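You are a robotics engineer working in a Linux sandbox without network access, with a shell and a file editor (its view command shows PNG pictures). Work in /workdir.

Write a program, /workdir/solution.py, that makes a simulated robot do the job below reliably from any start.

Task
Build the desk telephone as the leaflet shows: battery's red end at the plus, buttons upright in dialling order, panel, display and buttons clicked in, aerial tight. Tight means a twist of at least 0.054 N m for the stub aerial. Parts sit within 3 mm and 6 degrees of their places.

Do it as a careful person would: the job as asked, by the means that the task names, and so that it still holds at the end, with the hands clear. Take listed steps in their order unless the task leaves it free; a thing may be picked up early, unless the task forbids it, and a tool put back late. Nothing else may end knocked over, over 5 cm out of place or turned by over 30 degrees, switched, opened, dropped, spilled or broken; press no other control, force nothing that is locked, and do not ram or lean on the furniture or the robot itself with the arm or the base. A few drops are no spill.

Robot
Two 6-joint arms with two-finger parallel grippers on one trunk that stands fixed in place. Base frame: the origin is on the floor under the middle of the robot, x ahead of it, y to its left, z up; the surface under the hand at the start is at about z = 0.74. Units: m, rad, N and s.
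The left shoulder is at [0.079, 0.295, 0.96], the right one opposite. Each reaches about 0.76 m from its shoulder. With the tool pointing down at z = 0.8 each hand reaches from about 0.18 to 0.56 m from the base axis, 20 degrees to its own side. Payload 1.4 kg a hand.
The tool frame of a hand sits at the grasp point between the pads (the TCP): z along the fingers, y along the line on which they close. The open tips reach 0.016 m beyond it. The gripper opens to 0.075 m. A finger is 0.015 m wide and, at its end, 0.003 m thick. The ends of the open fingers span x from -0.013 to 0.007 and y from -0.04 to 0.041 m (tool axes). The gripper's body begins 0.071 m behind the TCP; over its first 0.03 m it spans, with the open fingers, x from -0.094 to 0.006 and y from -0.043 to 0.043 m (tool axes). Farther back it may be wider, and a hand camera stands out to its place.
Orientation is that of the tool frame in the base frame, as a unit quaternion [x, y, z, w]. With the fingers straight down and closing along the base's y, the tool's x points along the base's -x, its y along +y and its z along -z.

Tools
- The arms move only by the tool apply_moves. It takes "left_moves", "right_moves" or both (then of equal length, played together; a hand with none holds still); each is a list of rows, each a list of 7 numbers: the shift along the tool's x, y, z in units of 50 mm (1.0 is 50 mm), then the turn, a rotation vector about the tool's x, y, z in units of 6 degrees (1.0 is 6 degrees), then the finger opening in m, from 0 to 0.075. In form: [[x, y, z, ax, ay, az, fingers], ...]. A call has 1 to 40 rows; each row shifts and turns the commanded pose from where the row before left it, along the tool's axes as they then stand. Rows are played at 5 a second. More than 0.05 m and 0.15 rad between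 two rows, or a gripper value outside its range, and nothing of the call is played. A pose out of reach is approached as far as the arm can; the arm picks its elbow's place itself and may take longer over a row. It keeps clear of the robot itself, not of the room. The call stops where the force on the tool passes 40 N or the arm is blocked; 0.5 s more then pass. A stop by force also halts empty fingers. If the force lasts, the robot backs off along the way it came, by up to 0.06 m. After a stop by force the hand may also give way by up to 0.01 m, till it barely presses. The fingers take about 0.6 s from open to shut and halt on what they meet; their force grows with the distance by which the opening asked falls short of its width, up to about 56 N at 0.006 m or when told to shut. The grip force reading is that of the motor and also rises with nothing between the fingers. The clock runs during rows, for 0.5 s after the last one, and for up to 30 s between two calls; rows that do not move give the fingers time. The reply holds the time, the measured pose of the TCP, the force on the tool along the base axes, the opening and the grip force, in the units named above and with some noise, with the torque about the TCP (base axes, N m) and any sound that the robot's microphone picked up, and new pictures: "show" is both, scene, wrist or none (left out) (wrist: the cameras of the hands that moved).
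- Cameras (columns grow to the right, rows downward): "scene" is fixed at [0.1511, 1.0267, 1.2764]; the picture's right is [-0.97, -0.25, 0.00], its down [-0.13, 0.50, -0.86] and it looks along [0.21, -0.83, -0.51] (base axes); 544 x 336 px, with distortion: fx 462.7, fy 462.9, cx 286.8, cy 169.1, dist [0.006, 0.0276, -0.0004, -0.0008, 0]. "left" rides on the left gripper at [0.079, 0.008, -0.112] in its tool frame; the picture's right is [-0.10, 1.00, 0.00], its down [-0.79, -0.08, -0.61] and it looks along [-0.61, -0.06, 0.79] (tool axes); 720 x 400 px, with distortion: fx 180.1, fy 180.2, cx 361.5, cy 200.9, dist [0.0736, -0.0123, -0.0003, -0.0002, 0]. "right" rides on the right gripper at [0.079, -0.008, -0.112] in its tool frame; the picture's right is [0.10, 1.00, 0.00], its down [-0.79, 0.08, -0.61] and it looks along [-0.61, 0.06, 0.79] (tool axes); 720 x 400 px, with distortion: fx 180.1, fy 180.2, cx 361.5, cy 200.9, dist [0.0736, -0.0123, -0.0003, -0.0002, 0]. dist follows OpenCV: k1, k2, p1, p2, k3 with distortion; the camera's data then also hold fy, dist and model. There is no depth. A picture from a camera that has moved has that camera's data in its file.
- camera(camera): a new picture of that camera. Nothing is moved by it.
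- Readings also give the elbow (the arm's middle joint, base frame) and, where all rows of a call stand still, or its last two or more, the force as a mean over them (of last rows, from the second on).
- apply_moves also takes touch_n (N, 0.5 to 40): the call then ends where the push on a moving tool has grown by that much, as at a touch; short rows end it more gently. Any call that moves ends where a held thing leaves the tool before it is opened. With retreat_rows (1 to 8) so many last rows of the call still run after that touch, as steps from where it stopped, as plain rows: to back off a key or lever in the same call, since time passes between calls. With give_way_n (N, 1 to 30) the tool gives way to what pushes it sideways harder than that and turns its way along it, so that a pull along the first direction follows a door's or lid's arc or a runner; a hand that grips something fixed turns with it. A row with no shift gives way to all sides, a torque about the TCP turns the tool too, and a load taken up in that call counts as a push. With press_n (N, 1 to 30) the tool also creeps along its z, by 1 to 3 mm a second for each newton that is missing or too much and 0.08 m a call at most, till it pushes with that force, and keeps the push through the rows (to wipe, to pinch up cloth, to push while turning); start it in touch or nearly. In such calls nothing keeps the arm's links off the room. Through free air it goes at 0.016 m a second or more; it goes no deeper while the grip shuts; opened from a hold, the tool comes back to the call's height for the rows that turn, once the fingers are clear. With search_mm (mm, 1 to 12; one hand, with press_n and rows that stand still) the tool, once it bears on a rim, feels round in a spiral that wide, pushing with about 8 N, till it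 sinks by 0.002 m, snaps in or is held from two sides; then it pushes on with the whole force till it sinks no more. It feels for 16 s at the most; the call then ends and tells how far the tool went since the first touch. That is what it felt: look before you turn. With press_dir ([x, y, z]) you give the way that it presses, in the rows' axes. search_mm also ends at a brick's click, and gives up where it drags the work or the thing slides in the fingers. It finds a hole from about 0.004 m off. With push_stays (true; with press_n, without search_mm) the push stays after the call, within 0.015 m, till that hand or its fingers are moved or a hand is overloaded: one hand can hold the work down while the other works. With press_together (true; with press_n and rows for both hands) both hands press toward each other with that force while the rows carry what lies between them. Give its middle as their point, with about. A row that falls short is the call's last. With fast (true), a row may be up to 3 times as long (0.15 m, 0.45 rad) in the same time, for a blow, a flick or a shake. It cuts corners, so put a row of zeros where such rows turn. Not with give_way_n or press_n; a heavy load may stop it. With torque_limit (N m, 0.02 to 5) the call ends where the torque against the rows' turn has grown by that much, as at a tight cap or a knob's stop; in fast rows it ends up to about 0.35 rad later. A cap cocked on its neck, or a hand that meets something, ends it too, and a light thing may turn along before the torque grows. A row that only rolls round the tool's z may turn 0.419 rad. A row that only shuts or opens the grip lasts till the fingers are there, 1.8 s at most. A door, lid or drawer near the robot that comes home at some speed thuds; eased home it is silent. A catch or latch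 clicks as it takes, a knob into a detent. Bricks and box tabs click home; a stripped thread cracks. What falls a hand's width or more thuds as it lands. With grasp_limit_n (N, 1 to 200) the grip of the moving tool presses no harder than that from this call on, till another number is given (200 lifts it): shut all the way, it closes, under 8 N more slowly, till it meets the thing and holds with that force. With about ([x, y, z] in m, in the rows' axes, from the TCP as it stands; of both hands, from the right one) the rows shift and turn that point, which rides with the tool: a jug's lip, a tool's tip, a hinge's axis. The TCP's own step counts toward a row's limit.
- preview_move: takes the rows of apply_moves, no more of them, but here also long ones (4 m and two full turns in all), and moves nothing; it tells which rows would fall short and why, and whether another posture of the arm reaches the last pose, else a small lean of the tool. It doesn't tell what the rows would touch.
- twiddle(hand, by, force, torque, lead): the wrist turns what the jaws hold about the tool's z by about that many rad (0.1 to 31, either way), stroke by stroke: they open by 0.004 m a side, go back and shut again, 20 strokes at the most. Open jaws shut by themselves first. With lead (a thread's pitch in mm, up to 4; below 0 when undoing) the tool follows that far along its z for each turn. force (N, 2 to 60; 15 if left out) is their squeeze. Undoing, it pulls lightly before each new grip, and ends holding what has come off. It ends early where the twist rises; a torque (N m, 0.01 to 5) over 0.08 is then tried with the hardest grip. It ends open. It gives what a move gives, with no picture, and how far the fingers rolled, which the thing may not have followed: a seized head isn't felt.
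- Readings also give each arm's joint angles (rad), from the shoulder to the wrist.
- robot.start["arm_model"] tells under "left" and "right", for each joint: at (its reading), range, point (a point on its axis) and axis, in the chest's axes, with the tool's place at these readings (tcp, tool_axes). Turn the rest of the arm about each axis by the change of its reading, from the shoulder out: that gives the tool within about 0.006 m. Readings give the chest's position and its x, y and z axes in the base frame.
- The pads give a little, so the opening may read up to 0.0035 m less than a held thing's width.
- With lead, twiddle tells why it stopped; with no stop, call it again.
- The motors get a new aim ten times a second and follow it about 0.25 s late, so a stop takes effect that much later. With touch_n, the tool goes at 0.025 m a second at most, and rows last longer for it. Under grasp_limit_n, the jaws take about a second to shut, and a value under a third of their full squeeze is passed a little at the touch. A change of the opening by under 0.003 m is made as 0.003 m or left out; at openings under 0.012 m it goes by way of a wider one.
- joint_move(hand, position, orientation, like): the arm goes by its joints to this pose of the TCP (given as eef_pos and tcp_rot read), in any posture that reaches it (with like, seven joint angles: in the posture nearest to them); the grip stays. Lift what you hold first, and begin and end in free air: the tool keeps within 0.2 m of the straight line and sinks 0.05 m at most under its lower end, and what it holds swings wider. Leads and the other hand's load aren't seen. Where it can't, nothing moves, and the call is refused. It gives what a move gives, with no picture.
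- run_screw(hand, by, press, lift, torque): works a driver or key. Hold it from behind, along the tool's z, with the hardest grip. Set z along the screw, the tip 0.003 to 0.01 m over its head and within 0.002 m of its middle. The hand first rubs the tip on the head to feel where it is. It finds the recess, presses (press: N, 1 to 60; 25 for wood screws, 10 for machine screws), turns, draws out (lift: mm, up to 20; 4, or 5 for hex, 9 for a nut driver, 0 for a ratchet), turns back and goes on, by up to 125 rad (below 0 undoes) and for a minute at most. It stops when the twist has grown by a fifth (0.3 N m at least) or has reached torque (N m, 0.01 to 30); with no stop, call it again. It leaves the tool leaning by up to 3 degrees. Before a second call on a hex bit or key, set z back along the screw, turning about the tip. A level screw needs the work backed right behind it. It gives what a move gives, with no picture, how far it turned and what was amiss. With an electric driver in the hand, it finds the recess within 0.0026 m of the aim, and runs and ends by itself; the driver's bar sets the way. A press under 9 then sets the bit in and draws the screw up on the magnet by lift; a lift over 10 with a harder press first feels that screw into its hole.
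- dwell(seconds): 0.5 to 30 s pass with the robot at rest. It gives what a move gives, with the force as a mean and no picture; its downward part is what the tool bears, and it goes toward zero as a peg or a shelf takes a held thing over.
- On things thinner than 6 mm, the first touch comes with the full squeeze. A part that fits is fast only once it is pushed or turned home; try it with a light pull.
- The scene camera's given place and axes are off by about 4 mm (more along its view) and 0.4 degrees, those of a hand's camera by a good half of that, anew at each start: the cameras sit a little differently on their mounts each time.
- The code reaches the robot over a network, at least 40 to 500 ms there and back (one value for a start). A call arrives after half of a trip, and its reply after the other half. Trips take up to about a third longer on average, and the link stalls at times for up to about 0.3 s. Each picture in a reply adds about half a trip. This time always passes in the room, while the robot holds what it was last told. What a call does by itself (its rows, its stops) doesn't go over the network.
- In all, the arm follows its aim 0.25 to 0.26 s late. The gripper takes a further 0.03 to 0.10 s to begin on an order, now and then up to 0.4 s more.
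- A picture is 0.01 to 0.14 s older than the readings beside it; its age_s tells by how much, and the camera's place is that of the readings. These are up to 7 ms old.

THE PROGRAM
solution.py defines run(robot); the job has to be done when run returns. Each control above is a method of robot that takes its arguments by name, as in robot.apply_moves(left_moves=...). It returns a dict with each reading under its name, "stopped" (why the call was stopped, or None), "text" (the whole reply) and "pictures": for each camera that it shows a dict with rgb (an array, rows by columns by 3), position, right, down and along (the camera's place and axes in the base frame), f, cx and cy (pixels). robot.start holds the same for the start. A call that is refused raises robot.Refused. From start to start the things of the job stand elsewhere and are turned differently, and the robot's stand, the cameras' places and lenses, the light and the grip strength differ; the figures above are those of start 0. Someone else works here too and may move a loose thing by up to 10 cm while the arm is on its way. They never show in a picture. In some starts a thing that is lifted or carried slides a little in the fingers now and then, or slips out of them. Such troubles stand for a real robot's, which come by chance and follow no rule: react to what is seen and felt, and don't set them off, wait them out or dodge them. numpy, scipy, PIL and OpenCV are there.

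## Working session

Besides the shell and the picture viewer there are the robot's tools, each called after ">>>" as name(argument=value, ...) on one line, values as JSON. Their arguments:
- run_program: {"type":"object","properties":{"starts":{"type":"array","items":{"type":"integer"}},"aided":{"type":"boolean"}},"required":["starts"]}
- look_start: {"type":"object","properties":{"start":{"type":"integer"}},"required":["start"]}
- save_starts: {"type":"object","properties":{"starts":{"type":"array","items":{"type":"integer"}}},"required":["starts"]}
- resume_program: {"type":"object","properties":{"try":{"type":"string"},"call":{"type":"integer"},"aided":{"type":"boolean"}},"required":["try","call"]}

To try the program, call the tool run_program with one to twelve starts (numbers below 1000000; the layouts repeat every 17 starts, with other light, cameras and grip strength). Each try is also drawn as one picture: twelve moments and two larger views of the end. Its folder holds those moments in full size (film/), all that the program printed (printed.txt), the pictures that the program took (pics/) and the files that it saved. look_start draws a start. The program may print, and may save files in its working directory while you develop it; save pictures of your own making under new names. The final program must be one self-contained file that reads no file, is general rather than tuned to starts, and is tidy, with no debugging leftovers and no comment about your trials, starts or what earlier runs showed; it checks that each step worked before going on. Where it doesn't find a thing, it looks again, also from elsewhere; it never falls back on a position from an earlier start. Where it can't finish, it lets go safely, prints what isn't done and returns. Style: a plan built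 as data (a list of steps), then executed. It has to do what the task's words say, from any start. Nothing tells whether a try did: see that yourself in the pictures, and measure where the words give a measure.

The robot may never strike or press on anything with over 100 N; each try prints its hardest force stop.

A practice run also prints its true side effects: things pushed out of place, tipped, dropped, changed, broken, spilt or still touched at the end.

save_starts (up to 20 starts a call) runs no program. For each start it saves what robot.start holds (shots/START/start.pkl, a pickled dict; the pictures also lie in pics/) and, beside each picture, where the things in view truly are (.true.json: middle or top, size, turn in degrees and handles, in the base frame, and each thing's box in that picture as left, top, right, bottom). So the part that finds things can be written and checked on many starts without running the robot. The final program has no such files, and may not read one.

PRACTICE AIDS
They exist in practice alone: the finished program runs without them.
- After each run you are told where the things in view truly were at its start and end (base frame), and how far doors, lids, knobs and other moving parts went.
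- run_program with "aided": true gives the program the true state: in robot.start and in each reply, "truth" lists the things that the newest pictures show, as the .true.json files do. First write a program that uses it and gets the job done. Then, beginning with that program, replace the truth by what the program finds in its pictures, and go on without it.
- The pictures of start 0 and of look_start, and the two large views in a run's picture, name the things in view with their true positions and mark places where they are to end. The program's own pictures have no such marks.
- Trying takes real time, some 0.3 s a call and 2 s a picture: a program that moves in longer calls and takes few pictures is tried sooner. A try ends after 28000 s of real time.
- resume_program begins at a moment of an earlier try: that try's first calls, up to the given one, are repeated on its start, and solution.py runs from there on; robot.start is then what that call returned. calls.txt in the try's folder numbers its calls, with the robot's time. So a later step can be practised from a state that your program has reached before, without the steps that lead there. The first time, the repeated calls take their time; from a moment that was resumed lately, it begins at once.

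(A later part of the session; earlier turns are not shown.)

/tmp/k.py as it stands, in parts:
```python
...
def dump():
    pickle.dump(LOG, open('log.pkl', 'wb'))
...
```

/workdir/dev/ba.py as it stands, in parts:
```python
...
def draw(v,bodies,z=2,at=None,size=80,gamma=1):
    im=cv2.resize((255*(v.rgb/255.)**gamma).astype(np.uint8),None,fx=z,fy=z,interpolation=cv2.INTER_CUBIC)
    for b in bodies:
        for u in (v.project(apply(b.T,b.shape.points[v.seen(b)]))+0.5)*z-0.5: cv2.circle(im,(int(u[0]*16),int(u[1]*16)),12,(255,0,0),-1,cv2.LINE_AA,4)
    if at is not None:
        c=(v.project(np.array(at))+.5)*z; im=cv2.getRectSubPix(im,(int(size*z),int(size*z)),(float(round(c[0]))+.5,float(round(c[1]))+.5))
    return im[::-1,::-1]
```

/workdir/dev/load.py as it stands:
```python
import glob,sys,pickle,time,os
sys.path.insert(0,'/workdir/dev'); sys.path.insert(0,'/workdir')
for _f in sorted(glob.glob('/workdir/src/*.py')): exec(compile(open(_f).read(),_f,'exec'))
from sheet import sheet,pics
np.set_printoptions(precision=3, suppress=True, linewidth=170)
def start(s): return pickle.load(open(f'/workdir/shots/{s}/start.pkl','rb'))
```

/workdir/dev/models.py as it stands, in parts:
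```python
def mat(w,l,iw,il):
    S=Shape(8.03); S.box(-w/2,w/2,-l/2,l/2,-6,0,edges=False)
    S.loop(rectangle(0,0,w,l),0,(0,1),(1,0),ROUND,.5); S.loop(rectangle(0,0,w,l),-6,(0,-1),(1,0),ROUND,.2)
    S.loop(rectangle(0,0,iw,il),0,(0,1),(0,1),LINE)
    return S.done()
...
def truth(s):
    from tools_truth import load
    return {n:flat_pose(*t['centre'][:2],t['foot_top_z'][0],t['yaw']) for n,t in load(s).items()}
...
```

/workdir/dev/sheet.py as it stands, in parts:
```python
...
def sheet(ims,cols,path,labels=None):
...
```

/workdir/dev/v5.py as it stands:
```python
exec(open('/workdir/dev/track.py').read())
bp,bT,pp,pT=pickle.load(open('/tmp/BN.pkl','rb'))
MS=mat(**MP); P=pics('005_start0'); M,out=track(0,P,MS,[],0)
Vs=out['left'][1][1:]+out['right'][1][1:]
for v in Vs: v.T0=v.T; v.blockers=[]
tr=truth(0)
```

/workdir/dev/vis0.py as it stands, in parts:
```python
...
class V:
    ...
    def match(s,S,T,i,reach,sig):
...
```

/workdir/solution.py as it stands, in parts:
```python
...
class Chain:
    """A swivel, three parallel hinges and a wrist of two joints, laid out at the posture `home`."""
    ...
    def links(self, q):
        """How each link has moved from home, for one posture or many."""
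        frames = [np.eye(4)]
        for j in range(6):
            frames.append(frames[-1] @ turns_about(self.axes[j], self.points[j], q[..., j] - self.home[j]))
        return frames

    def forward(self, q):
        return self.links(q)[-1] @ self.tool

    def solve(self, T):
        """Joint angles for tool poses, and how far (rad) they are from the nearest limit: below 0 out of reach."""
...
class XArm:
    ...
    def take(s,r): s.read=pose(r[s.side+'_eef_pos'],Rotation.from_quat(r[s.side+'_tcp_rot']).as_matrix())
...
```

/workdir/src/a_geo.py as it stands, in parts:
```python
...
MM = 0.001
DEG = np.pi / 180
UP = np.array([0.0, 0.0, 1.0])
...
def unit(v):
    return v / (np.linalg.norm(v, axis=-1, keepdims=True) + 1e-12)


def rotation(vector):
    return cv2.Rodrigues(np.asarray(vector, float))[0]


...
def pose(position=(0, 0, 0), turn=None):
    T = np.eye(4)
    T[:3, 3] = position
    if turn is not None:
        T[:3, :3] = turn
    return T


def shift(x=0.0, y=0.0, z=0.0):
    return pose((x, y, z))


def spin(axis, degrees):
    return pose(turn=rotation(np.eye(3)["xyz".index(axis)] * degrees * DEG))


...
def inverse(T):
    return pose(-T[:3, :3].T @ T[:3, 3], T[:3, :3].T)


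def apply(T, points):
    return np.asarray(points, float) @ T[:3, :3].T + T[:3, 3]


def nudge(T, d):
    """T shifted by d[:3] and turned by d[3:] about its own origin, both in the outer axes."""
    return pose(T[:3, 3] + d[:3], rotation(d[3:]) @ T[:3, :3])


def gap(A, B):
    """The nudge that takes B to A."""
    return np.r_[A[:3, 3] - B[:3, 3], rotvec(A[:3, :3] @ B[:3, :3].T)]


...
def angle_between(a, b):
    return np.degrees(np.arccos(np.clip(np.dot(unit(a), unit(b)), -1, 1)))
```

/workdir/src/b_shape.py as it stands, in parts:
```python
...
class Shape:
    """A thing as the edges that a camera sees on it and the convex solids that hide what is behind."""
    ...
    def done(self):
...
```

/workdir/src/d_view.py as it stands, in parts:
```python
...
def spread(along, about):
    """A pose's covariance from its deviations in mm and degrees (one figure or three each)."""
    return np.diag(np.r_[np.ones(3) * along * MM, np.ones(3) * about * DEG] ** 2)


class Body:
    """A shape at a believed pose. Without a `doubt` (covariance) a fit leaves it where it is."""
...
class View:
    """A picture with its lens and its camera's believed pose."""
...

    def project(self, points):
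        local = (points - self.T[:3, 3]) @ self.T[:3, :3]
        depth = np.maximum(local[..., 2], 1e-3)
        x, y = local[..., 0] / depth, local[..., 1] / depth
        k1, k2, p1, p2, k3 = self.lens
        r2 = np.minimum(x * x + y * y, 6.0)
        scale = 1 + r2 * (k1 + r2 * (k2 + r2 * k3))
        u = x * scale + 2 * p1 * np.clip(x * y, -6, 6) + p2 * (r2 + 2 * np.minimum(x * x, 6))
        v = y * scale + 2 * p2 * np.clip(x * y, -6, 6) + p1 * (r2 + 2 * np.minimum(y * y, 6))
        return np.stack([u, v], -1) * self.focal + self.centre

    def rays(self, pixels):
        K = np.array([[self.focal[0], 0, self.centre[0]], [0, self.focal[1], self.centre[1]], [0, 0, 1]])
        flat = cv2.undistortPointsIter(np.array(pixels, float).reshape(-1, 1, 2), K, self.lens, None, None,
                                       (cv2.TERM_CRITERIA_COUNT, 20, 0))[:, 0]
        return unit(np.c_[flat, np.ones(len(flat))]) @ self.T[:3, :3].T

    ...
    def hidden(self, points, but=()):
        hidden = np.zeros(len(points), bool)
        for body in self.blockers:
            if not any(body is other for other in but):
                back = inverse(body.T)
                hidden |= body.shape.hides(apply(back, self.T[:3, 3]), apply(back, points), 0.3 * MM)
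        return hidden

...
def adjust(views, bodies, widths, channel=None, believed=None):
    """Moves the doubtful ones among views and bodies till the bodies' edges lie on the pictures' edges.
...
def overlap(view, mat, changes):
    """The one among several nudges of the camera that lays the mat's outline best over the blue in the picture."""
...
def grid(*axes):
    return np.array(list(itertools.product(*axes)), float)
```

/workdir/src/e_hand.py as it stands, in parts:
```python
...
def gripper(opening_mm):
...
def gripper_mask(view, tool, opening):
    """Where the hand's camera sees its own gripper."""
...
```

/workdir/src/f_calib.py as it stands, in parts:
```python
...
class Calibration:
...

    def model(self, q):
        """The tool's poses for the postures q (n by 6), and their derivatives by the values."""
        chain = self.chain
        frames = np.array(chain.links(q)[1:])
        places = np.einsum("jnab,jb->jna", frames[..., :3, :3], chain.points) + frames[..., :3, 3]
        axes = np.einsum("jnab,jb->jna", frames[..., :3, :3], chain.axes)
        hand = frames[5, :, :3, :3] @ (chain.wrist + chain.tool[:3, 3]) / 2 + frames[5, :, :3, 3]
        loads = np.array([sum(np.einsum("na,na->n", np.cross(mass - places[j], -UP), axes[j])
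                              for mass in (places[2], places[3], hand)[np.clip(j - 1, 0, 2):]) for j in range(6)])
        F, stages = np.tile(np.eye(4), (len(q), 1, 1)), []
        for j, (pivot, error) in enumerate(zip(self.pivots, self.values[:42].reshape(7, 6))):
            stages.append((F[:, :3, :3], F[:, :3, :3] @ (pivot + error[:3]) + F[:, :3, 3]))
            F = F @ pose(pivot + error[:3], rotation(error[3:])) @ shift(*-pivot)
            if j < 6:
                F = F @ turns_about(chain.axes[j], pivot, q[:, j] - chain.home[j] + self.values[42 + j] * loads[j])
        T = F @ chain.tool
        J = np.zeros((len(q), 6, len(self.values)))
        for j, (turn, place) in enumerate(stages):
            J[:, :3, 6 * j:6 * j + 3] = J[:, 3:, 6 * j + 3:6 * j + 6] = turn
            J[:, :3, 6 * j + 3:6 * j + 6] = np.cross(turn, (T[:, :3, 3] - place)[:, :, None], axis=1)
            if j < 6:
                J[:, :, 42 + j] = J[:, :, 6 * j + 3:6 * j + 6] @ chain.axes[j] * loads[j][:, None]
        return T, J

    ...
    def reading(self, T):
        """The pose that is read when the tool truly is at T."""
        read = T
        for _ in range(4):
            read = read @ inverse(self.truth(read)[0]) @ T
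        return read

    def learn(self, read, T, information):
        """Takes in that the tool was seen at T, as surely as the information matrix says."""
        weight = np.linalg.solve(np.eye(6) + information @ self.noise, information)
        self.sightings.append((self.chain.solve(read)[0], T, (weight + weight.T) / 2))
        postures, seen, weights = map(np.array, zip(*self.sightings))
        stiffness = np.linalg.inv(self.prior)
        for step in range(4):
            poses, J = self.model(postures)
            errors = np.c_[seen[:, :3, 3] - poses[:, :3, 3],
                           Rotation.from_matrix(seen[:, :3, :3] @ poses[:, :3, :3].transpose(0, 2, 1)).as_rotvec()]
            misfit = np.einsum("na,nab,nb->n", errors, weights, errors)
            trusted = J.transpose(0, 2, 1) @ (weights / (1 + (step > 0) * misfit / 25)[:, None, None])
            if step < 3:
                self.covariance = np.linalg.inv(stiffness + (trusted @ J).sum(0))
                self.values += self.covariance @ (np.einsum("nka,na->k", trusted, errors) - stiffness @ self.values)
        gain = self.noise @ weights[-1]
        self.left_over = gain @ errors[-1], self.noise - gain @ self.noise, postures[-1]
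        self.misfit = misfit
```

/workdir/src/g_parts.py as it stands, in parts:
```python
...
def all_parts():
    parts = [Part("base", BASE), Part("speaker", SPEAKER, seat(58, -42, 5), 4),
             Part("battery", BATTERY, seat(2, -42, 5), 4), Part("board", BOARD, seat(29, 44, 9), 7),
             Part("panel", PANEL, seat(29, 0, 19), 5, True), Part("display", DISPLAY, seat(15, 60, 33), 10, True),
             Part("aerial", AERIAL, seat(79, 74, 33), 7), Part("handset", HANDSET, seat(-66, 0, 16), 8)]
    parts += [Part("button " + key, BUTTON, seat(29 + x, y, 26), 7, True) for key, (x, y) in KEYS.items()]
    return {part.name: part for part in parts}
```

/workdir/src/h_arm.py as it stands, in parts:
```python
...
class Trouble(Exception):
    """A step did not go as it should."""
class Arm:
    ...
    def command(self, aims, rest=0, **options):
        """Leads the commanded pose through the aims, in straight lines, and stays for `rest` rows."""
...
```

```bash
cd /workdir; python - <<'E'
s=open('src/f_calib.py').read()
s=s.replace('''    def model(self, q):
        """The tool's poses for the postures q (n by 6), and their derivatives by the values."""''','''    def model(self, q, derive=True):
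        """The tool's poses for the postures q (n by 6), and their derivatives by the values."""''')
s=s.replace('''        T = F @ chain.tool
''','''        T = F @ chain.tool
        if not derive:
            return T
''')
s=s.replace('''    def learn(self''','''    def postures(self, T):
        """Roughly the joint angles that take the tool to many true poses, and their room as in Chain.solve."""
        q, room = self.chain.solve(T)
        near = room > -0.35
        if near.any():
            read = self.chain.forward(q[near]) @ np.linalg.inv(self.model(q[near], False)) @ T[near]
            q[near], room[near] = self.chain.solve(read)
        return q, room

    def learn(self''')
s=s.replace("        self.misfit = misfit\n","        self.misfit = misfit\n")
open('src/f_calib.py','w').write(s)
E
cat > src/i_room.py <<'E'


# ---------------------------------------------------------------- keeping clear of things

@functools.lru_cache(maxsize=None)
def hand_points(opening_mm):
    """Points on the fingers, and points on the rest of the hand (tool axes)."""
    fingers = [(x, side * (opening_mm / 2 + share * np.interp(-z, [-15, 1, 30, 58], [3.2, 5.5, 13, 22])), z)
               for z in (15, 11, 7, 2, -4, -11, -19, -28, -38, -48) for side in (-1, 1) for share in (0.3, 1)
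               for x in np.linspace(-6.3 - 0.86 * (15 - z), 6.4, 4)]
    reach = max(46, opening_mm / 2 + 23)
    body = np.vstack([grid(np.linspace(-94, 7, 6), np.linspace(-reach, reach, 6), [-57]),
                      grid([-94, 7], np.linspace(-reach, reach, 4), [-75, -95]),
                      grid([65, 85, 105], [-28, -9, 9, 28], [-98]), grid([105], [-28, 0, 28], [-118, -138])])
    return np.array(fingers) * MM, body * MM


class Relief:
    """How high things stand over each millimetre of the table, also with every thing grown sideways."""

    size = np.array([1100, 1500])
    growths = {"fine": 2, "coarse": 11, "links": 45}

    def __init__(self, mat, bodies, columns=()):
        self.origin = mat.T[:2, 3] - [0.6, 0.75]
        x, y = (self.origin[k] + np.arange(self.size[k]) * MM - mat.T[k, 3] for k in (0, 1))
        x, y = x[:, None], y[None]
        heights = np.where((abs(x) < 0.175) & (abs(y) < 0.43), MAT_TOP, MAT_TOP - MAT_THICKNESS).astype(np.float32)
        leaflet = np.clip((x - 0.21) * 1.75, 0, 0.28) * (abs(y) < 0.22)
        heights += (leaflet + 2.0 * (y < -0.565) + 0.12 * (y > 0.58) + 0.02 * (x < -0.22)).astype(np.float32)
        outlines = [apply(body.T, corners) for body in bodies for corners in body.shape.corners] + list(columns)
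        for corners in sorted(outlines, key=lambda points: points[:, 2].max()):
            cv2.fillConvexPoly(heights, cv2.convexHull(np.array(self.cells(corners)[::-1], np.int32).T.copy()),
                               float(corners[:, 2].max()))
        self.maps = {name: cv2.dilate(heights, np.ones((2 * grow + 1,) * 2, np.uint8))
                     for name, grow in self.growths.items()}

    def cells(self, points):
        return tuple(np.clip(np.rint((points[..., k] - self.origin[k]) / MM), 0, self.size[k] - 1).astype(np.int32)
                     for k in (0, 1))

    def over(self, name, poses, points):
        """For each pose, the least height of the points (given in its axes) over what is below them."""
        placed = (points.astype(np.float32) @ poses[:, :3, :3].transpose(0, 2, 1).astype(np.float32)
                  + poses[:, None, :3, 3].astype(np.float32))
        return (placed[..., 2] - self.maps[name][self.cells(placed)]).min(1)

    def links_clear(self, chain, q):
        frames, spots = chain.links(q), chain.points
        least = [self.over("links", frames[link], np.array(points)) for link, points in (
            (3, np.linspace(spots[2], spots[3], 5)), (4, [spots[3], 2 * spots[4] - spots[3]]),
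            (6, [chain.wrist, (2 * chain.wrist + chain.tool[:3, 3]) / 3]))]
        return np.min(least, axis=0) - 0.045

    def clearance(self, arm, tools, q, opening, fine=True):
        """How high each of the tool's poses keeps the arm over everything, less the margins its bulkier parts need."""
        fingers, body = hand_points(round(opening / MM))
        return np.min([self.over("fine" if fine else "coarse", tools, fingers), self.over("coarse", tools, body) - 0.004,
                       self.links_clear(arm.chain, q)], axis=0)
E
cat > src/j_world.py <<'E'


# ---------------------------------------------------------------- what is where

def blueness(view):
    return view.blue * 300


def lever(origin, point):
    """Turns a nudge about `origin` into the same motion as a nudge about `point`."""
    A = np.eye(6)
    A[:3, 3:] = -np.cross(np.eye(3), point[:3, 3] - origin[:3, 3])
    return A


def laid_flat(shape, T):
    """T set down on the mat, on the side that is nearest to being the lowest."""
    axis = np.argmax(abs(T[2, :3]))
    upward = T[:3, axis] * np.sign(T[2, axis])
    turn = rotation(unit(np.cross(upward, UP)) * angle_between(upward, UP) * DEG) @ T[:3, :3]
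    middle = apply(T, shape.middle)
    return pose(np.r_[(middle - turn @ shape.middle)[:2], MAT_TOP - (shape.hull @ turn[2]).min()], turn)


class World:
    """The mat, the parts and the arms, all in a frame that is tied to the mat."""

    def __init__(self, robot):
        self.robot = robot
        self.arms = {side: Arm(robot, side) for side in ("left", "right")}
        self.parts = all_parts()
        self.phone = self.parts["base"]
        self.mat = Body(MAT, shift(0.48, 0.03, MAT_TOP))

    def find_mat(self):
        scene = View(self.robot.start["pictures"]["scene"])
        steps = np.arange(-0.24, 0.25, 0.02)
        self.mat.T = nudge(self.mat.T, -overlap(scene, self.mat, grid(steps, steps, [0], [0], [0], [0])))
        self.mat.doubt = spread([20, 20, 0.01], 0.01)
        scene.doubt = spread(4, 0.4)
        adjust([scene], [self.mat], (6, 4, 3, 2), blueness)
        self.mat.doubt = None
        for arm in self.arms.values():
            self.locate(arm, self.robot.start["pictures"][arm.side])

    def find_fingers(self, arm, views):
        """Learns how the hand's camera sits on the gripper, from pictures of the open fingers."""
        fingers = Body(gripper(round(OPEN / MM)), np.eye(4), spread(3, 0.25))
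        adjust([view.from_hand(arm.given) for view in views], [fingers], (6, 4, 3, 2, 1.5, 1))
        change = arm.mount @ inverse(arm.given) @ fingers.T
        arm.mount = inverse(fingers.T) @ arm.given
        arm.calibration.move_tool(change)

    def lying(self, but=()):
        """The parts that are known to lie on the table."""
        held = [arm.held for arm in self.arms.values()]
        return [part for part in self.parts.values()
                if part.T is not None and not part.fitted and part not in held and part not in but]

    def relief(self, arm, but=()):
        other = next(other for other in self.arms.values() if other is not arm)
        return Relief(self.mat, self.lying(but), [apply(other.T, hand_points(75)[1] * 1.3) + UP])

    def locate(self, arm, picture, learn=True):
        """Works out from the mat where a hand's picture was taken, and lets the arm learn from that."""
        view = View(picture)
        read = pose(arm.read[:3, 3], view.read[:3, :3] @ arm.given[:3, :3].T)
        tool, doubt = arm.calibration.truth(read)
        expected = view.T = tool @ arm.mount
        A = lever(tool, view.T)
        view.blocked = gripper_mask(view, tool, arm.width)
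        view.blockers = self.lying() + ([Body(arm.held.shape, tool @ arm.hold)] if arm.held else [])
        view.doubt = 4 * A @ doubt @ A.T + spread(2, 0.3)
        if not arm.calibration.sightings:
            turns = np.arange(-8, 9, 2) * DEG
            view.T = nudge(view.T, overlap(view, self.mat, grid([0], [0], [0], turns, turns, turns)))
        wide = np.trace(doubt[3:, 3:]) > (0.5 * DEG) ** 2
        adjust([view], [self.mat], (10,) * int(wide) + (6, 4, 3, 2), blueness)
        adjust([view], [self.mat], (2, 1.5, 1, 1), believed={view: expected})
        if learn:
            information = np.linalg.inv(view.sure) - np.linalg.inv(view.doubt)
            unbiased = nudge(view.T, np.linalg.solve(information + np.linalg.inv(spread(100, 20)),
                                                     np.linalg.solve(view.doubt, gap(view.T, expected))))
            arm.calibration.learn(read, unbiased @ inverse(arm.mount), A.T @ information @ A)
            view.T = arm.calibration.truth(read)[0] @ arm.mount
        view.doubt = None
        return view

    def look(self, arm, learn=True):
        arm.take(self.robot.camera(camera=arm.side))
        return self.locate(arm, arm.reply["pictures"][arm.side], learn)

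    def refit(self, part, views, give=0.4):
        """Fits a lying part to the pictures, near where it is believed. Returns how well they bear it out."""
        part.T = laid_flat(part.shape, part.T)
        radius = part.shape.radius / MM
        part.doubt = spread([4, 4, give], [60 * give / radius, 60 * give / radius, 200 / radius])
        support = adjust(views, [part], (4, 3, 2, 1.5, 1, 1))[0][0]
        part.doubt = None
        return support

    def refit_held(self, arm, view, slide=2.0):
        """Fits the held part to a picture; between the jaws it can slide and pivot but hardly more."""
        own = view.from_hand(arm.mount)
        own.blockers = [Body(gripper(round(arm.width / MM)), np.eye(4))]
        pinch = lever(shift(z=TIP / 2), arm.hold)
        body = Body(arm.held.shape, arm.hold, pinch @ spread([slide, 0.4, slide], [0.7, 2 * slide, 0.7]) @ pinch.T)
        support = adjust([own], [body], (3, 2, 1.5, 1, 1))[0][0]
        return body.T, support

    def travel(self, arm, goal):
        """Takes the hand, with what it holds, over everything else to a pose in free air."""
        relief, start, routes = self.relief(arm), arm.T, []
        outward = unit((start[:3, 3] + goal[:3, 3] - 2 * arm.chain.points[0]) * [1, 1, 0])
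        load = apply(arm.hold, arm.held.shape.points[::4]) if arm.held else None
        lowest = min(start[2, 3], goal[2, 3])
        for inward, rise in sorted(itertools.product((0, 0.03, 0.08), (0, 0.015, 0.03, 0.05, 0.08, 0.12, 0.17)), key=sum):
            corners = np.array([start, *(shift(*-inward * outward[:2], max(0, lowest + rise - T[2, 3])) @ T
                                         for T in (start, goal)), goal])
            q, room = arm.calibration.postures(corners)
            if room[1:].min() < -0.1:
                continue
            legs = [np.linspace(a, b, 2 + int(abs(b - a).max() / 0.04)) for a, b in zip(q, q[1:])]
            tools = arm.calibration.model(legs[1], False)
            free = relief.clearance(arm, tools, legs[1], max(arm.opening, arm.width), False).min()
            if arm.held:
                free = min(free, relief.over("coarse", tools, load).min())
            routes.append((free, legs))
            if free > 0.012:
                break
        if not routes:
            raise Trouble(f"the {arm.side} arm can't get there")
        aims = []
        for leg in max(routes, key=lambda route: route[0])[1]:
            if abs(leg[-1] - leg[0]).max() > 0.003:
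                aims += spaced(arm.chain.forward(leg)) + [arm.chain.forward(leg[-1])]
        arm.command(aims + [arm.calibration.reading(goal)])


def spaced(poses):
    """Some of a close sequence of poses, the last among them, about a row apart."""
    lengths = np.cumsum([0] + [max(np.linalg.norm(step[:3]) / 0.04, np.linalg.norm(step[3:]) / 0.12)
                               for step in map(gap, poses[1:], poses)])
    marks = np.linspace(0, lengths[-1], 2 + int(lengths[-1]))[1:]
    index = np.clip(np.searchsorted(lengths, marks), 1, len(poses) - 1)
    return [nudge(poses[k], gap(poses[k], poses[k - 1]) * (mark - lengths[k]) / (lengths[k] - lengths[k - 1]))
            for mark, k in zip(marks, index)]
E
python - <<'E'
s=open('/workdir/src/d_view.py').read()
s=s.replace('''    def project(self, points):''','''    def from_hand(self, mount):
        """The same picture in the tool's frame, with nothing counted as hidden."""
        view = copy.copy(self)
        view.T, view.doubt, view.blocked, view.blockers = mount, None, np.zeros_like(self.blocked), []
        return view

    def project(self, points):''')
open('/workdir/src/d_view.py','w').write(s)
s=open('/workdir/src/a_geo.py').read()
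open('/workdir/src/a_geo.py','w').write('import copy\n'+s)
s=open('/workdir/src/f_calib.py').read()
s=s.replace('''    def learn(self''','''    def move_tool(self, change):
        """Takes in that the tool lies elsewhere on the hand than the sightings so far assumed."""
        self.sightings = [(q, T @ change, weight) for q, T, weight in self.sightings]
        self.fit()

    def learn(self''')
s=s.replace('''        postures, seen, weights = map(np.array, zip(*self.sightings))''','''        self.fit()

    def fit(self):
        postures, seen, weights = map(np.array, zip(*self.sightings))''')
open('/workdir/src/f_calib.py','w').write(s)
E
cat > dev/harness.py <<'E'
import pickle, time, traceback
class Rec:
    "logs every call without its pixels"
    def __init__(s, robot): s.r, s.start, s.Refused, s.log, s.n = robot, robot.start, robot.Refused, [], 0
    def __getattr__(s, name):
        def call(**kw):
            r = getattr(s.r, name)(**kw); s.n += 1
            s.log.append((name, kw, {**r, 'pictures': {k: {a: b for a, b in p.items() if a != 'rgb'} for k, p in r.get('pictures', {}).items()}}))
            return r
        return call
np.set_printoptions(precision=2, suppress=True, linewidth=170)
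def mmdeg(d): return (np.asarray(d)/np.repeat([MM,DEG],3)).round(1)
def extra(r):
    return ' | '.join(l for l in r['text'].split('\n') if not re.match(r'(t:|left|right|chest|truth|picture)',l))[:400]
def run(robot):
    R = Rec(robot); t = time.process_time()
    try: main(R)
    except Exception: traceback.print_exc(file=__import__('sys').stdout)
    print('calls', R.n, 'cpu %.0f' % (time.process_time()-t)); pickle.dump((robot.start, R.log), open('rec.pkl', 'wb'))
E
cat > dev/mk.sh <<'E'
#!/bin/bash
cd /workdir; cat src/*.py > solution.py
if [ -n "$1" ]; then echo >> solution.py; cat "$@" dev/harness.py >> solution.py; fi
python -m py_compile solution.py
E
chmod +x dev/mk.sh
cat > /tmp/t7.py <<'E'
exec(open('/workdir/dev/load.py').read()); exec(open('/workdir/dev/models.py').read())
class R: pass
for s in (0,3,12):
    r=R(); r.start=start(s); t=time.time(); W=World(r); W.find_mat(); print(W.mat.T[:3,3],time.time()-t)
    tr=truth(s); W.phone.T=tr['telephone base']
    for a in W.arms.values():
        T0=a.T; v=W.locate(a,r.start['pictures'][a.side]); T1=a.T@a.mount; W.find_fingers(a,[v]); print(gap(a.T,T0)*1e3,gap(a.T@a.mount,T1)*1e3)
        t=time.time(); rl=W.relief(a); print(time.time()-t); 
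        a.command=lambda aims:print(len(aims),np.array(aims)[:,:3,3])
        t=time.time();W.travel(a,shift(.45,.1,.80)@spin('y',180));print(time.time()-t)
print(a.chain.points,a.chain.wrist,a.chain.tool)
cv2.imwrite('/tmp/a.png',np.clip((rl.maps['fine']-.73)*2500,0,255).astype(np.uint8)[::-2,::-2])
E
python /tmp/t7.py | tail -32
```

```text
[0.379 0.127 0.746] 0.5631499290466309
[-5.81  -2.6    4.693  1.689 -1.009 -2.783] [ 0.001  0.004 -0.001 -0.005  0.003  0.   ]
0.06365394592285156
9 [[0.354 0.206 0.976]
 [0.378 0.187 0.953]
 [0.399 0.169 0.927]
 [0.417 0.15  0.898]
 [0.431 0.131 0.868]
 [0.443 0.113 0.837]
 [0.451 0.095 0.804]
 [0.451 0.095 0.804]
 [0.452 0.095 0.804]]
0.06129646301269531
[-1.298  1.85  -2.358  0.074 -0.029 -1.599] [ 0.002  0.001  0.002 -0.002  0.005 -0.   ]
0.03741645812988281Traceback (most recent call last):
  File "/tmp/t7.py", line 10, in <module>
    t=time.time();W.travel(a,shift(.45,.1,.80)@spin('y',180));print(time.time()-t)
                  ~~~~~~~~^^^^^^^^^^^^^^^^^^^^^^^^^^^^^^^^^^^
  File "/workdir/src/j_world.py", line 132, in travel
    raise Trouble(f"the {arm.side} arm can't get there")
Trouble: the right arm can't get there
```

```bash
cd /workdir; sed -i 's/shift(.45,.1,.80)/shift(.40,.0,.80)/; s/print(len(aims),np.array(aims)\[:,:3,3\])/print(len(aims))/' /tmp/t7.py; python /tmp/t7.py | tail -22
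```

```text
[ 3.005  1.294  0.385 -0.127  0.09   0.887] [ 0.014 -0.06  -0.032  0.072  0.003  0.031]
0.02638387680053711
17
0.10105419158935547
[0.576 0.067 0.746] 0.45392847061157227
[ 0.811  1.575 -1.273  1.899 -0.193 -2.578] [ 0.002 -0.051  0.006  0.05   0.012  0.024]
0.024852514266967773
8
0.03929734230041504
[ 3.778  1.278 -0.364  0.45  -0.65  -1.595] [ 0.03  -0.084 -0.043  0.099  0.014  0.055]
0.026600122451782227
17
0.09614276885986328
[[ 0.06  -0.3    0.919]
 [ 0.08  -0.3    0.96 ]
 [ 0.08  -0.3    1.224]
 [ 0.02  -0.3    1.469]
 [-0.019 -0.3    1.543]
 [ 0.02  -0.3    1.578]] [ 0.02  -0.3    1.543] [[ 1.    -0.001  0.     0.064]
 [ 0.001  1.     0.    -0.3  ]
 [-0.    -0.     1.     1.709]
 [ 0.     0.     0.     1.   ]]
```

View /workdir/runs/006_start0/film.png

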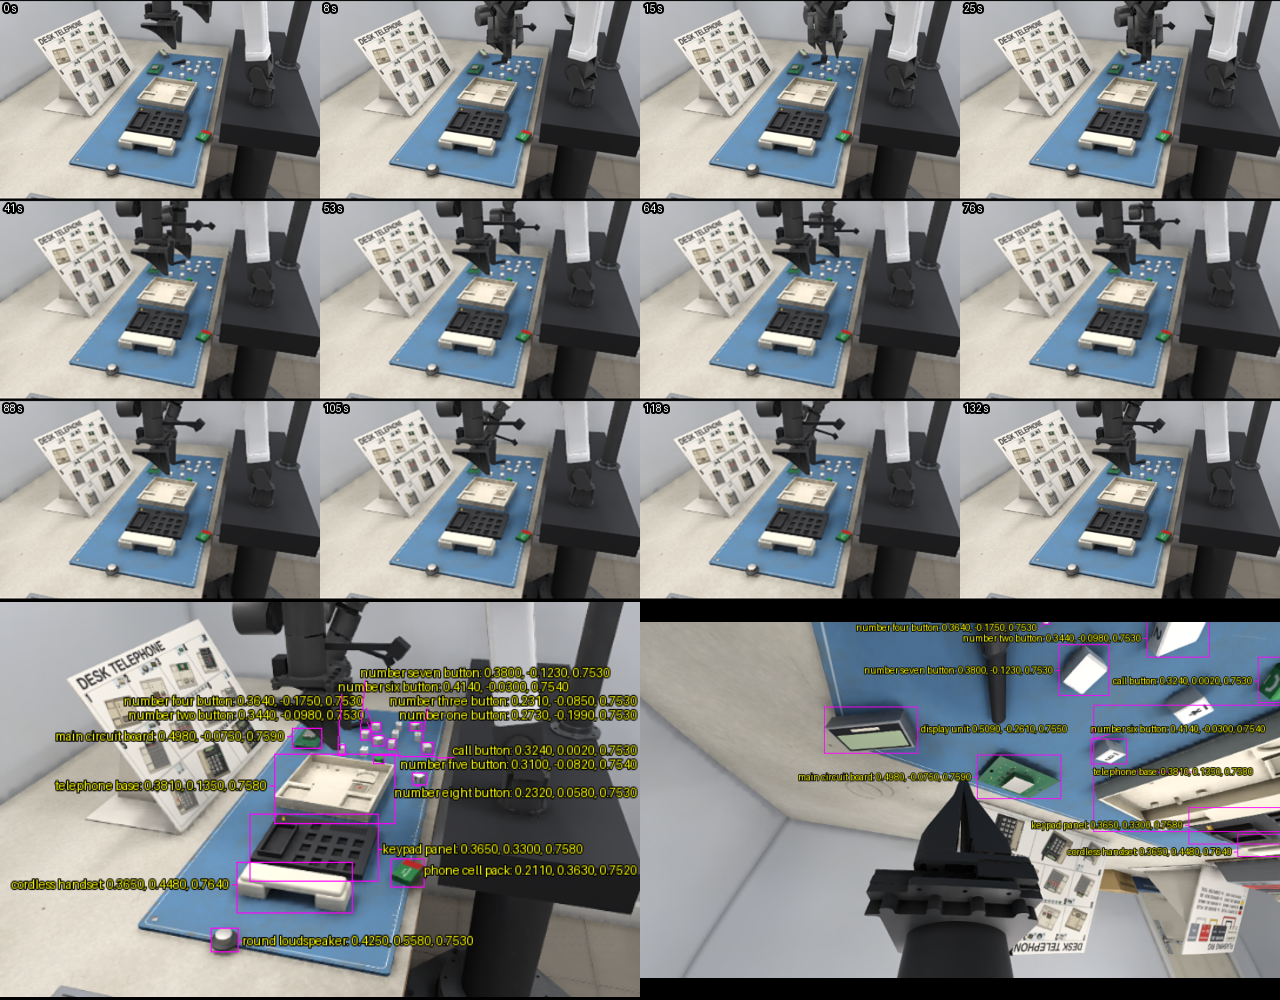

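```bash
cd /workdir; cat > /tmp/t8.py <<'E'
exec(open('/workdir/dev/v5.py').read())
S=start(0); sc=View(S['pictures']['scene'])
import sys
x1,y1,z0,z1=map(float,sys.argv[1:5])
sh=Shape(6); sh.box(-150,x1,-y1,y1,z0,z1); sh.done(); b=Body(sh,np.eye(4))
sc.blockers=[]
ims=[draw(sc,[b],z=1.3,gamma=.6)[::-1,::-1]]+[draw(Vs[i],[b],z=1,gamma=.6) for i in (61,57,89)]
sheet(ims,2,'/tmp/a.png')
E
python /tmp/t8.py 140 400 820 870
```

```text
(no output)
```

View /tmp/a.png

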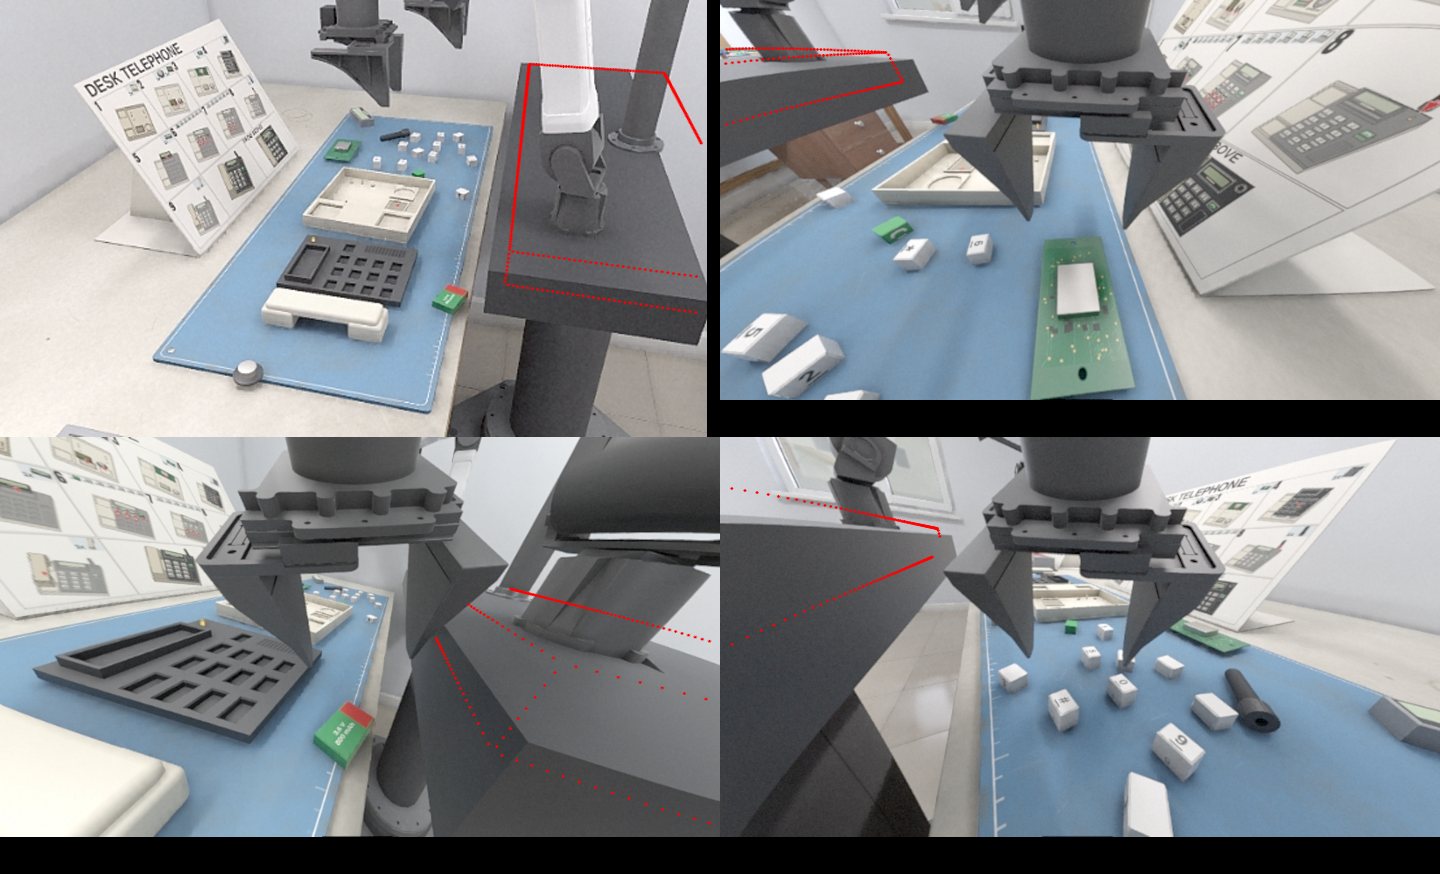

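```bash
cd /workdir; cat >> /tmp/t8.py <<'E'
def tri(obs):
    A=np.zeros((3,3));b=np.zeros(3)
    for v,p in obs:
        r=v.rays([p])[0]; Q=np.eye(3)-np.outer(r,r); A+=Q; b+=Q@v.T[:3,3]
    return np.linalg.solve(A,b)
fl=lambda u,v:(719-u,399-v)
print(tri([(sc,(489/1.3,270/1.3)),(Vs[61],fl(192,60)),(Vs[57],fl(528,742-437))]),tri([(sc,(485/1.3,312/1.3)),(Vs[61],fl(208,91))]))
E
python /tmp/t8.py 160 400 794 854; for s in 0 3 5 12 15; do python -c "
import pickle;S=pickle.load(open('shots/$s/start.pkl','rb'));print(S['chest position'],S['left_eef_pos'],S['right_eef_pos'])"; done
```

```text
[0.161 0.43  0.857] [0.16  0.435 0.797]
[-0.0001, 0.0, 0.9601] [0.3281, 0.2231, 0.9981] [0.2656, -0.0661, 1.0086]
[0.0001, 0.0001, 0.96] [0.2602, 0.0872, 1.0092] [0.3084, -0.1293, 0.9683]
[-0.0, -0.0001, 0.9602] [0.3243, 0.0866, 0.9685] [0.3343, -0.2108, 0.9684]
[0.0, -0.0, 0.9601] [0.3242, 0.0892, 0.9685] [0.2981, -0.1511, 0.9683]
[-0.0, 0.0001, 0.96] [0.3461, 0.1901, 0.9684] [0.3191, -0.099, 0.9686]
```

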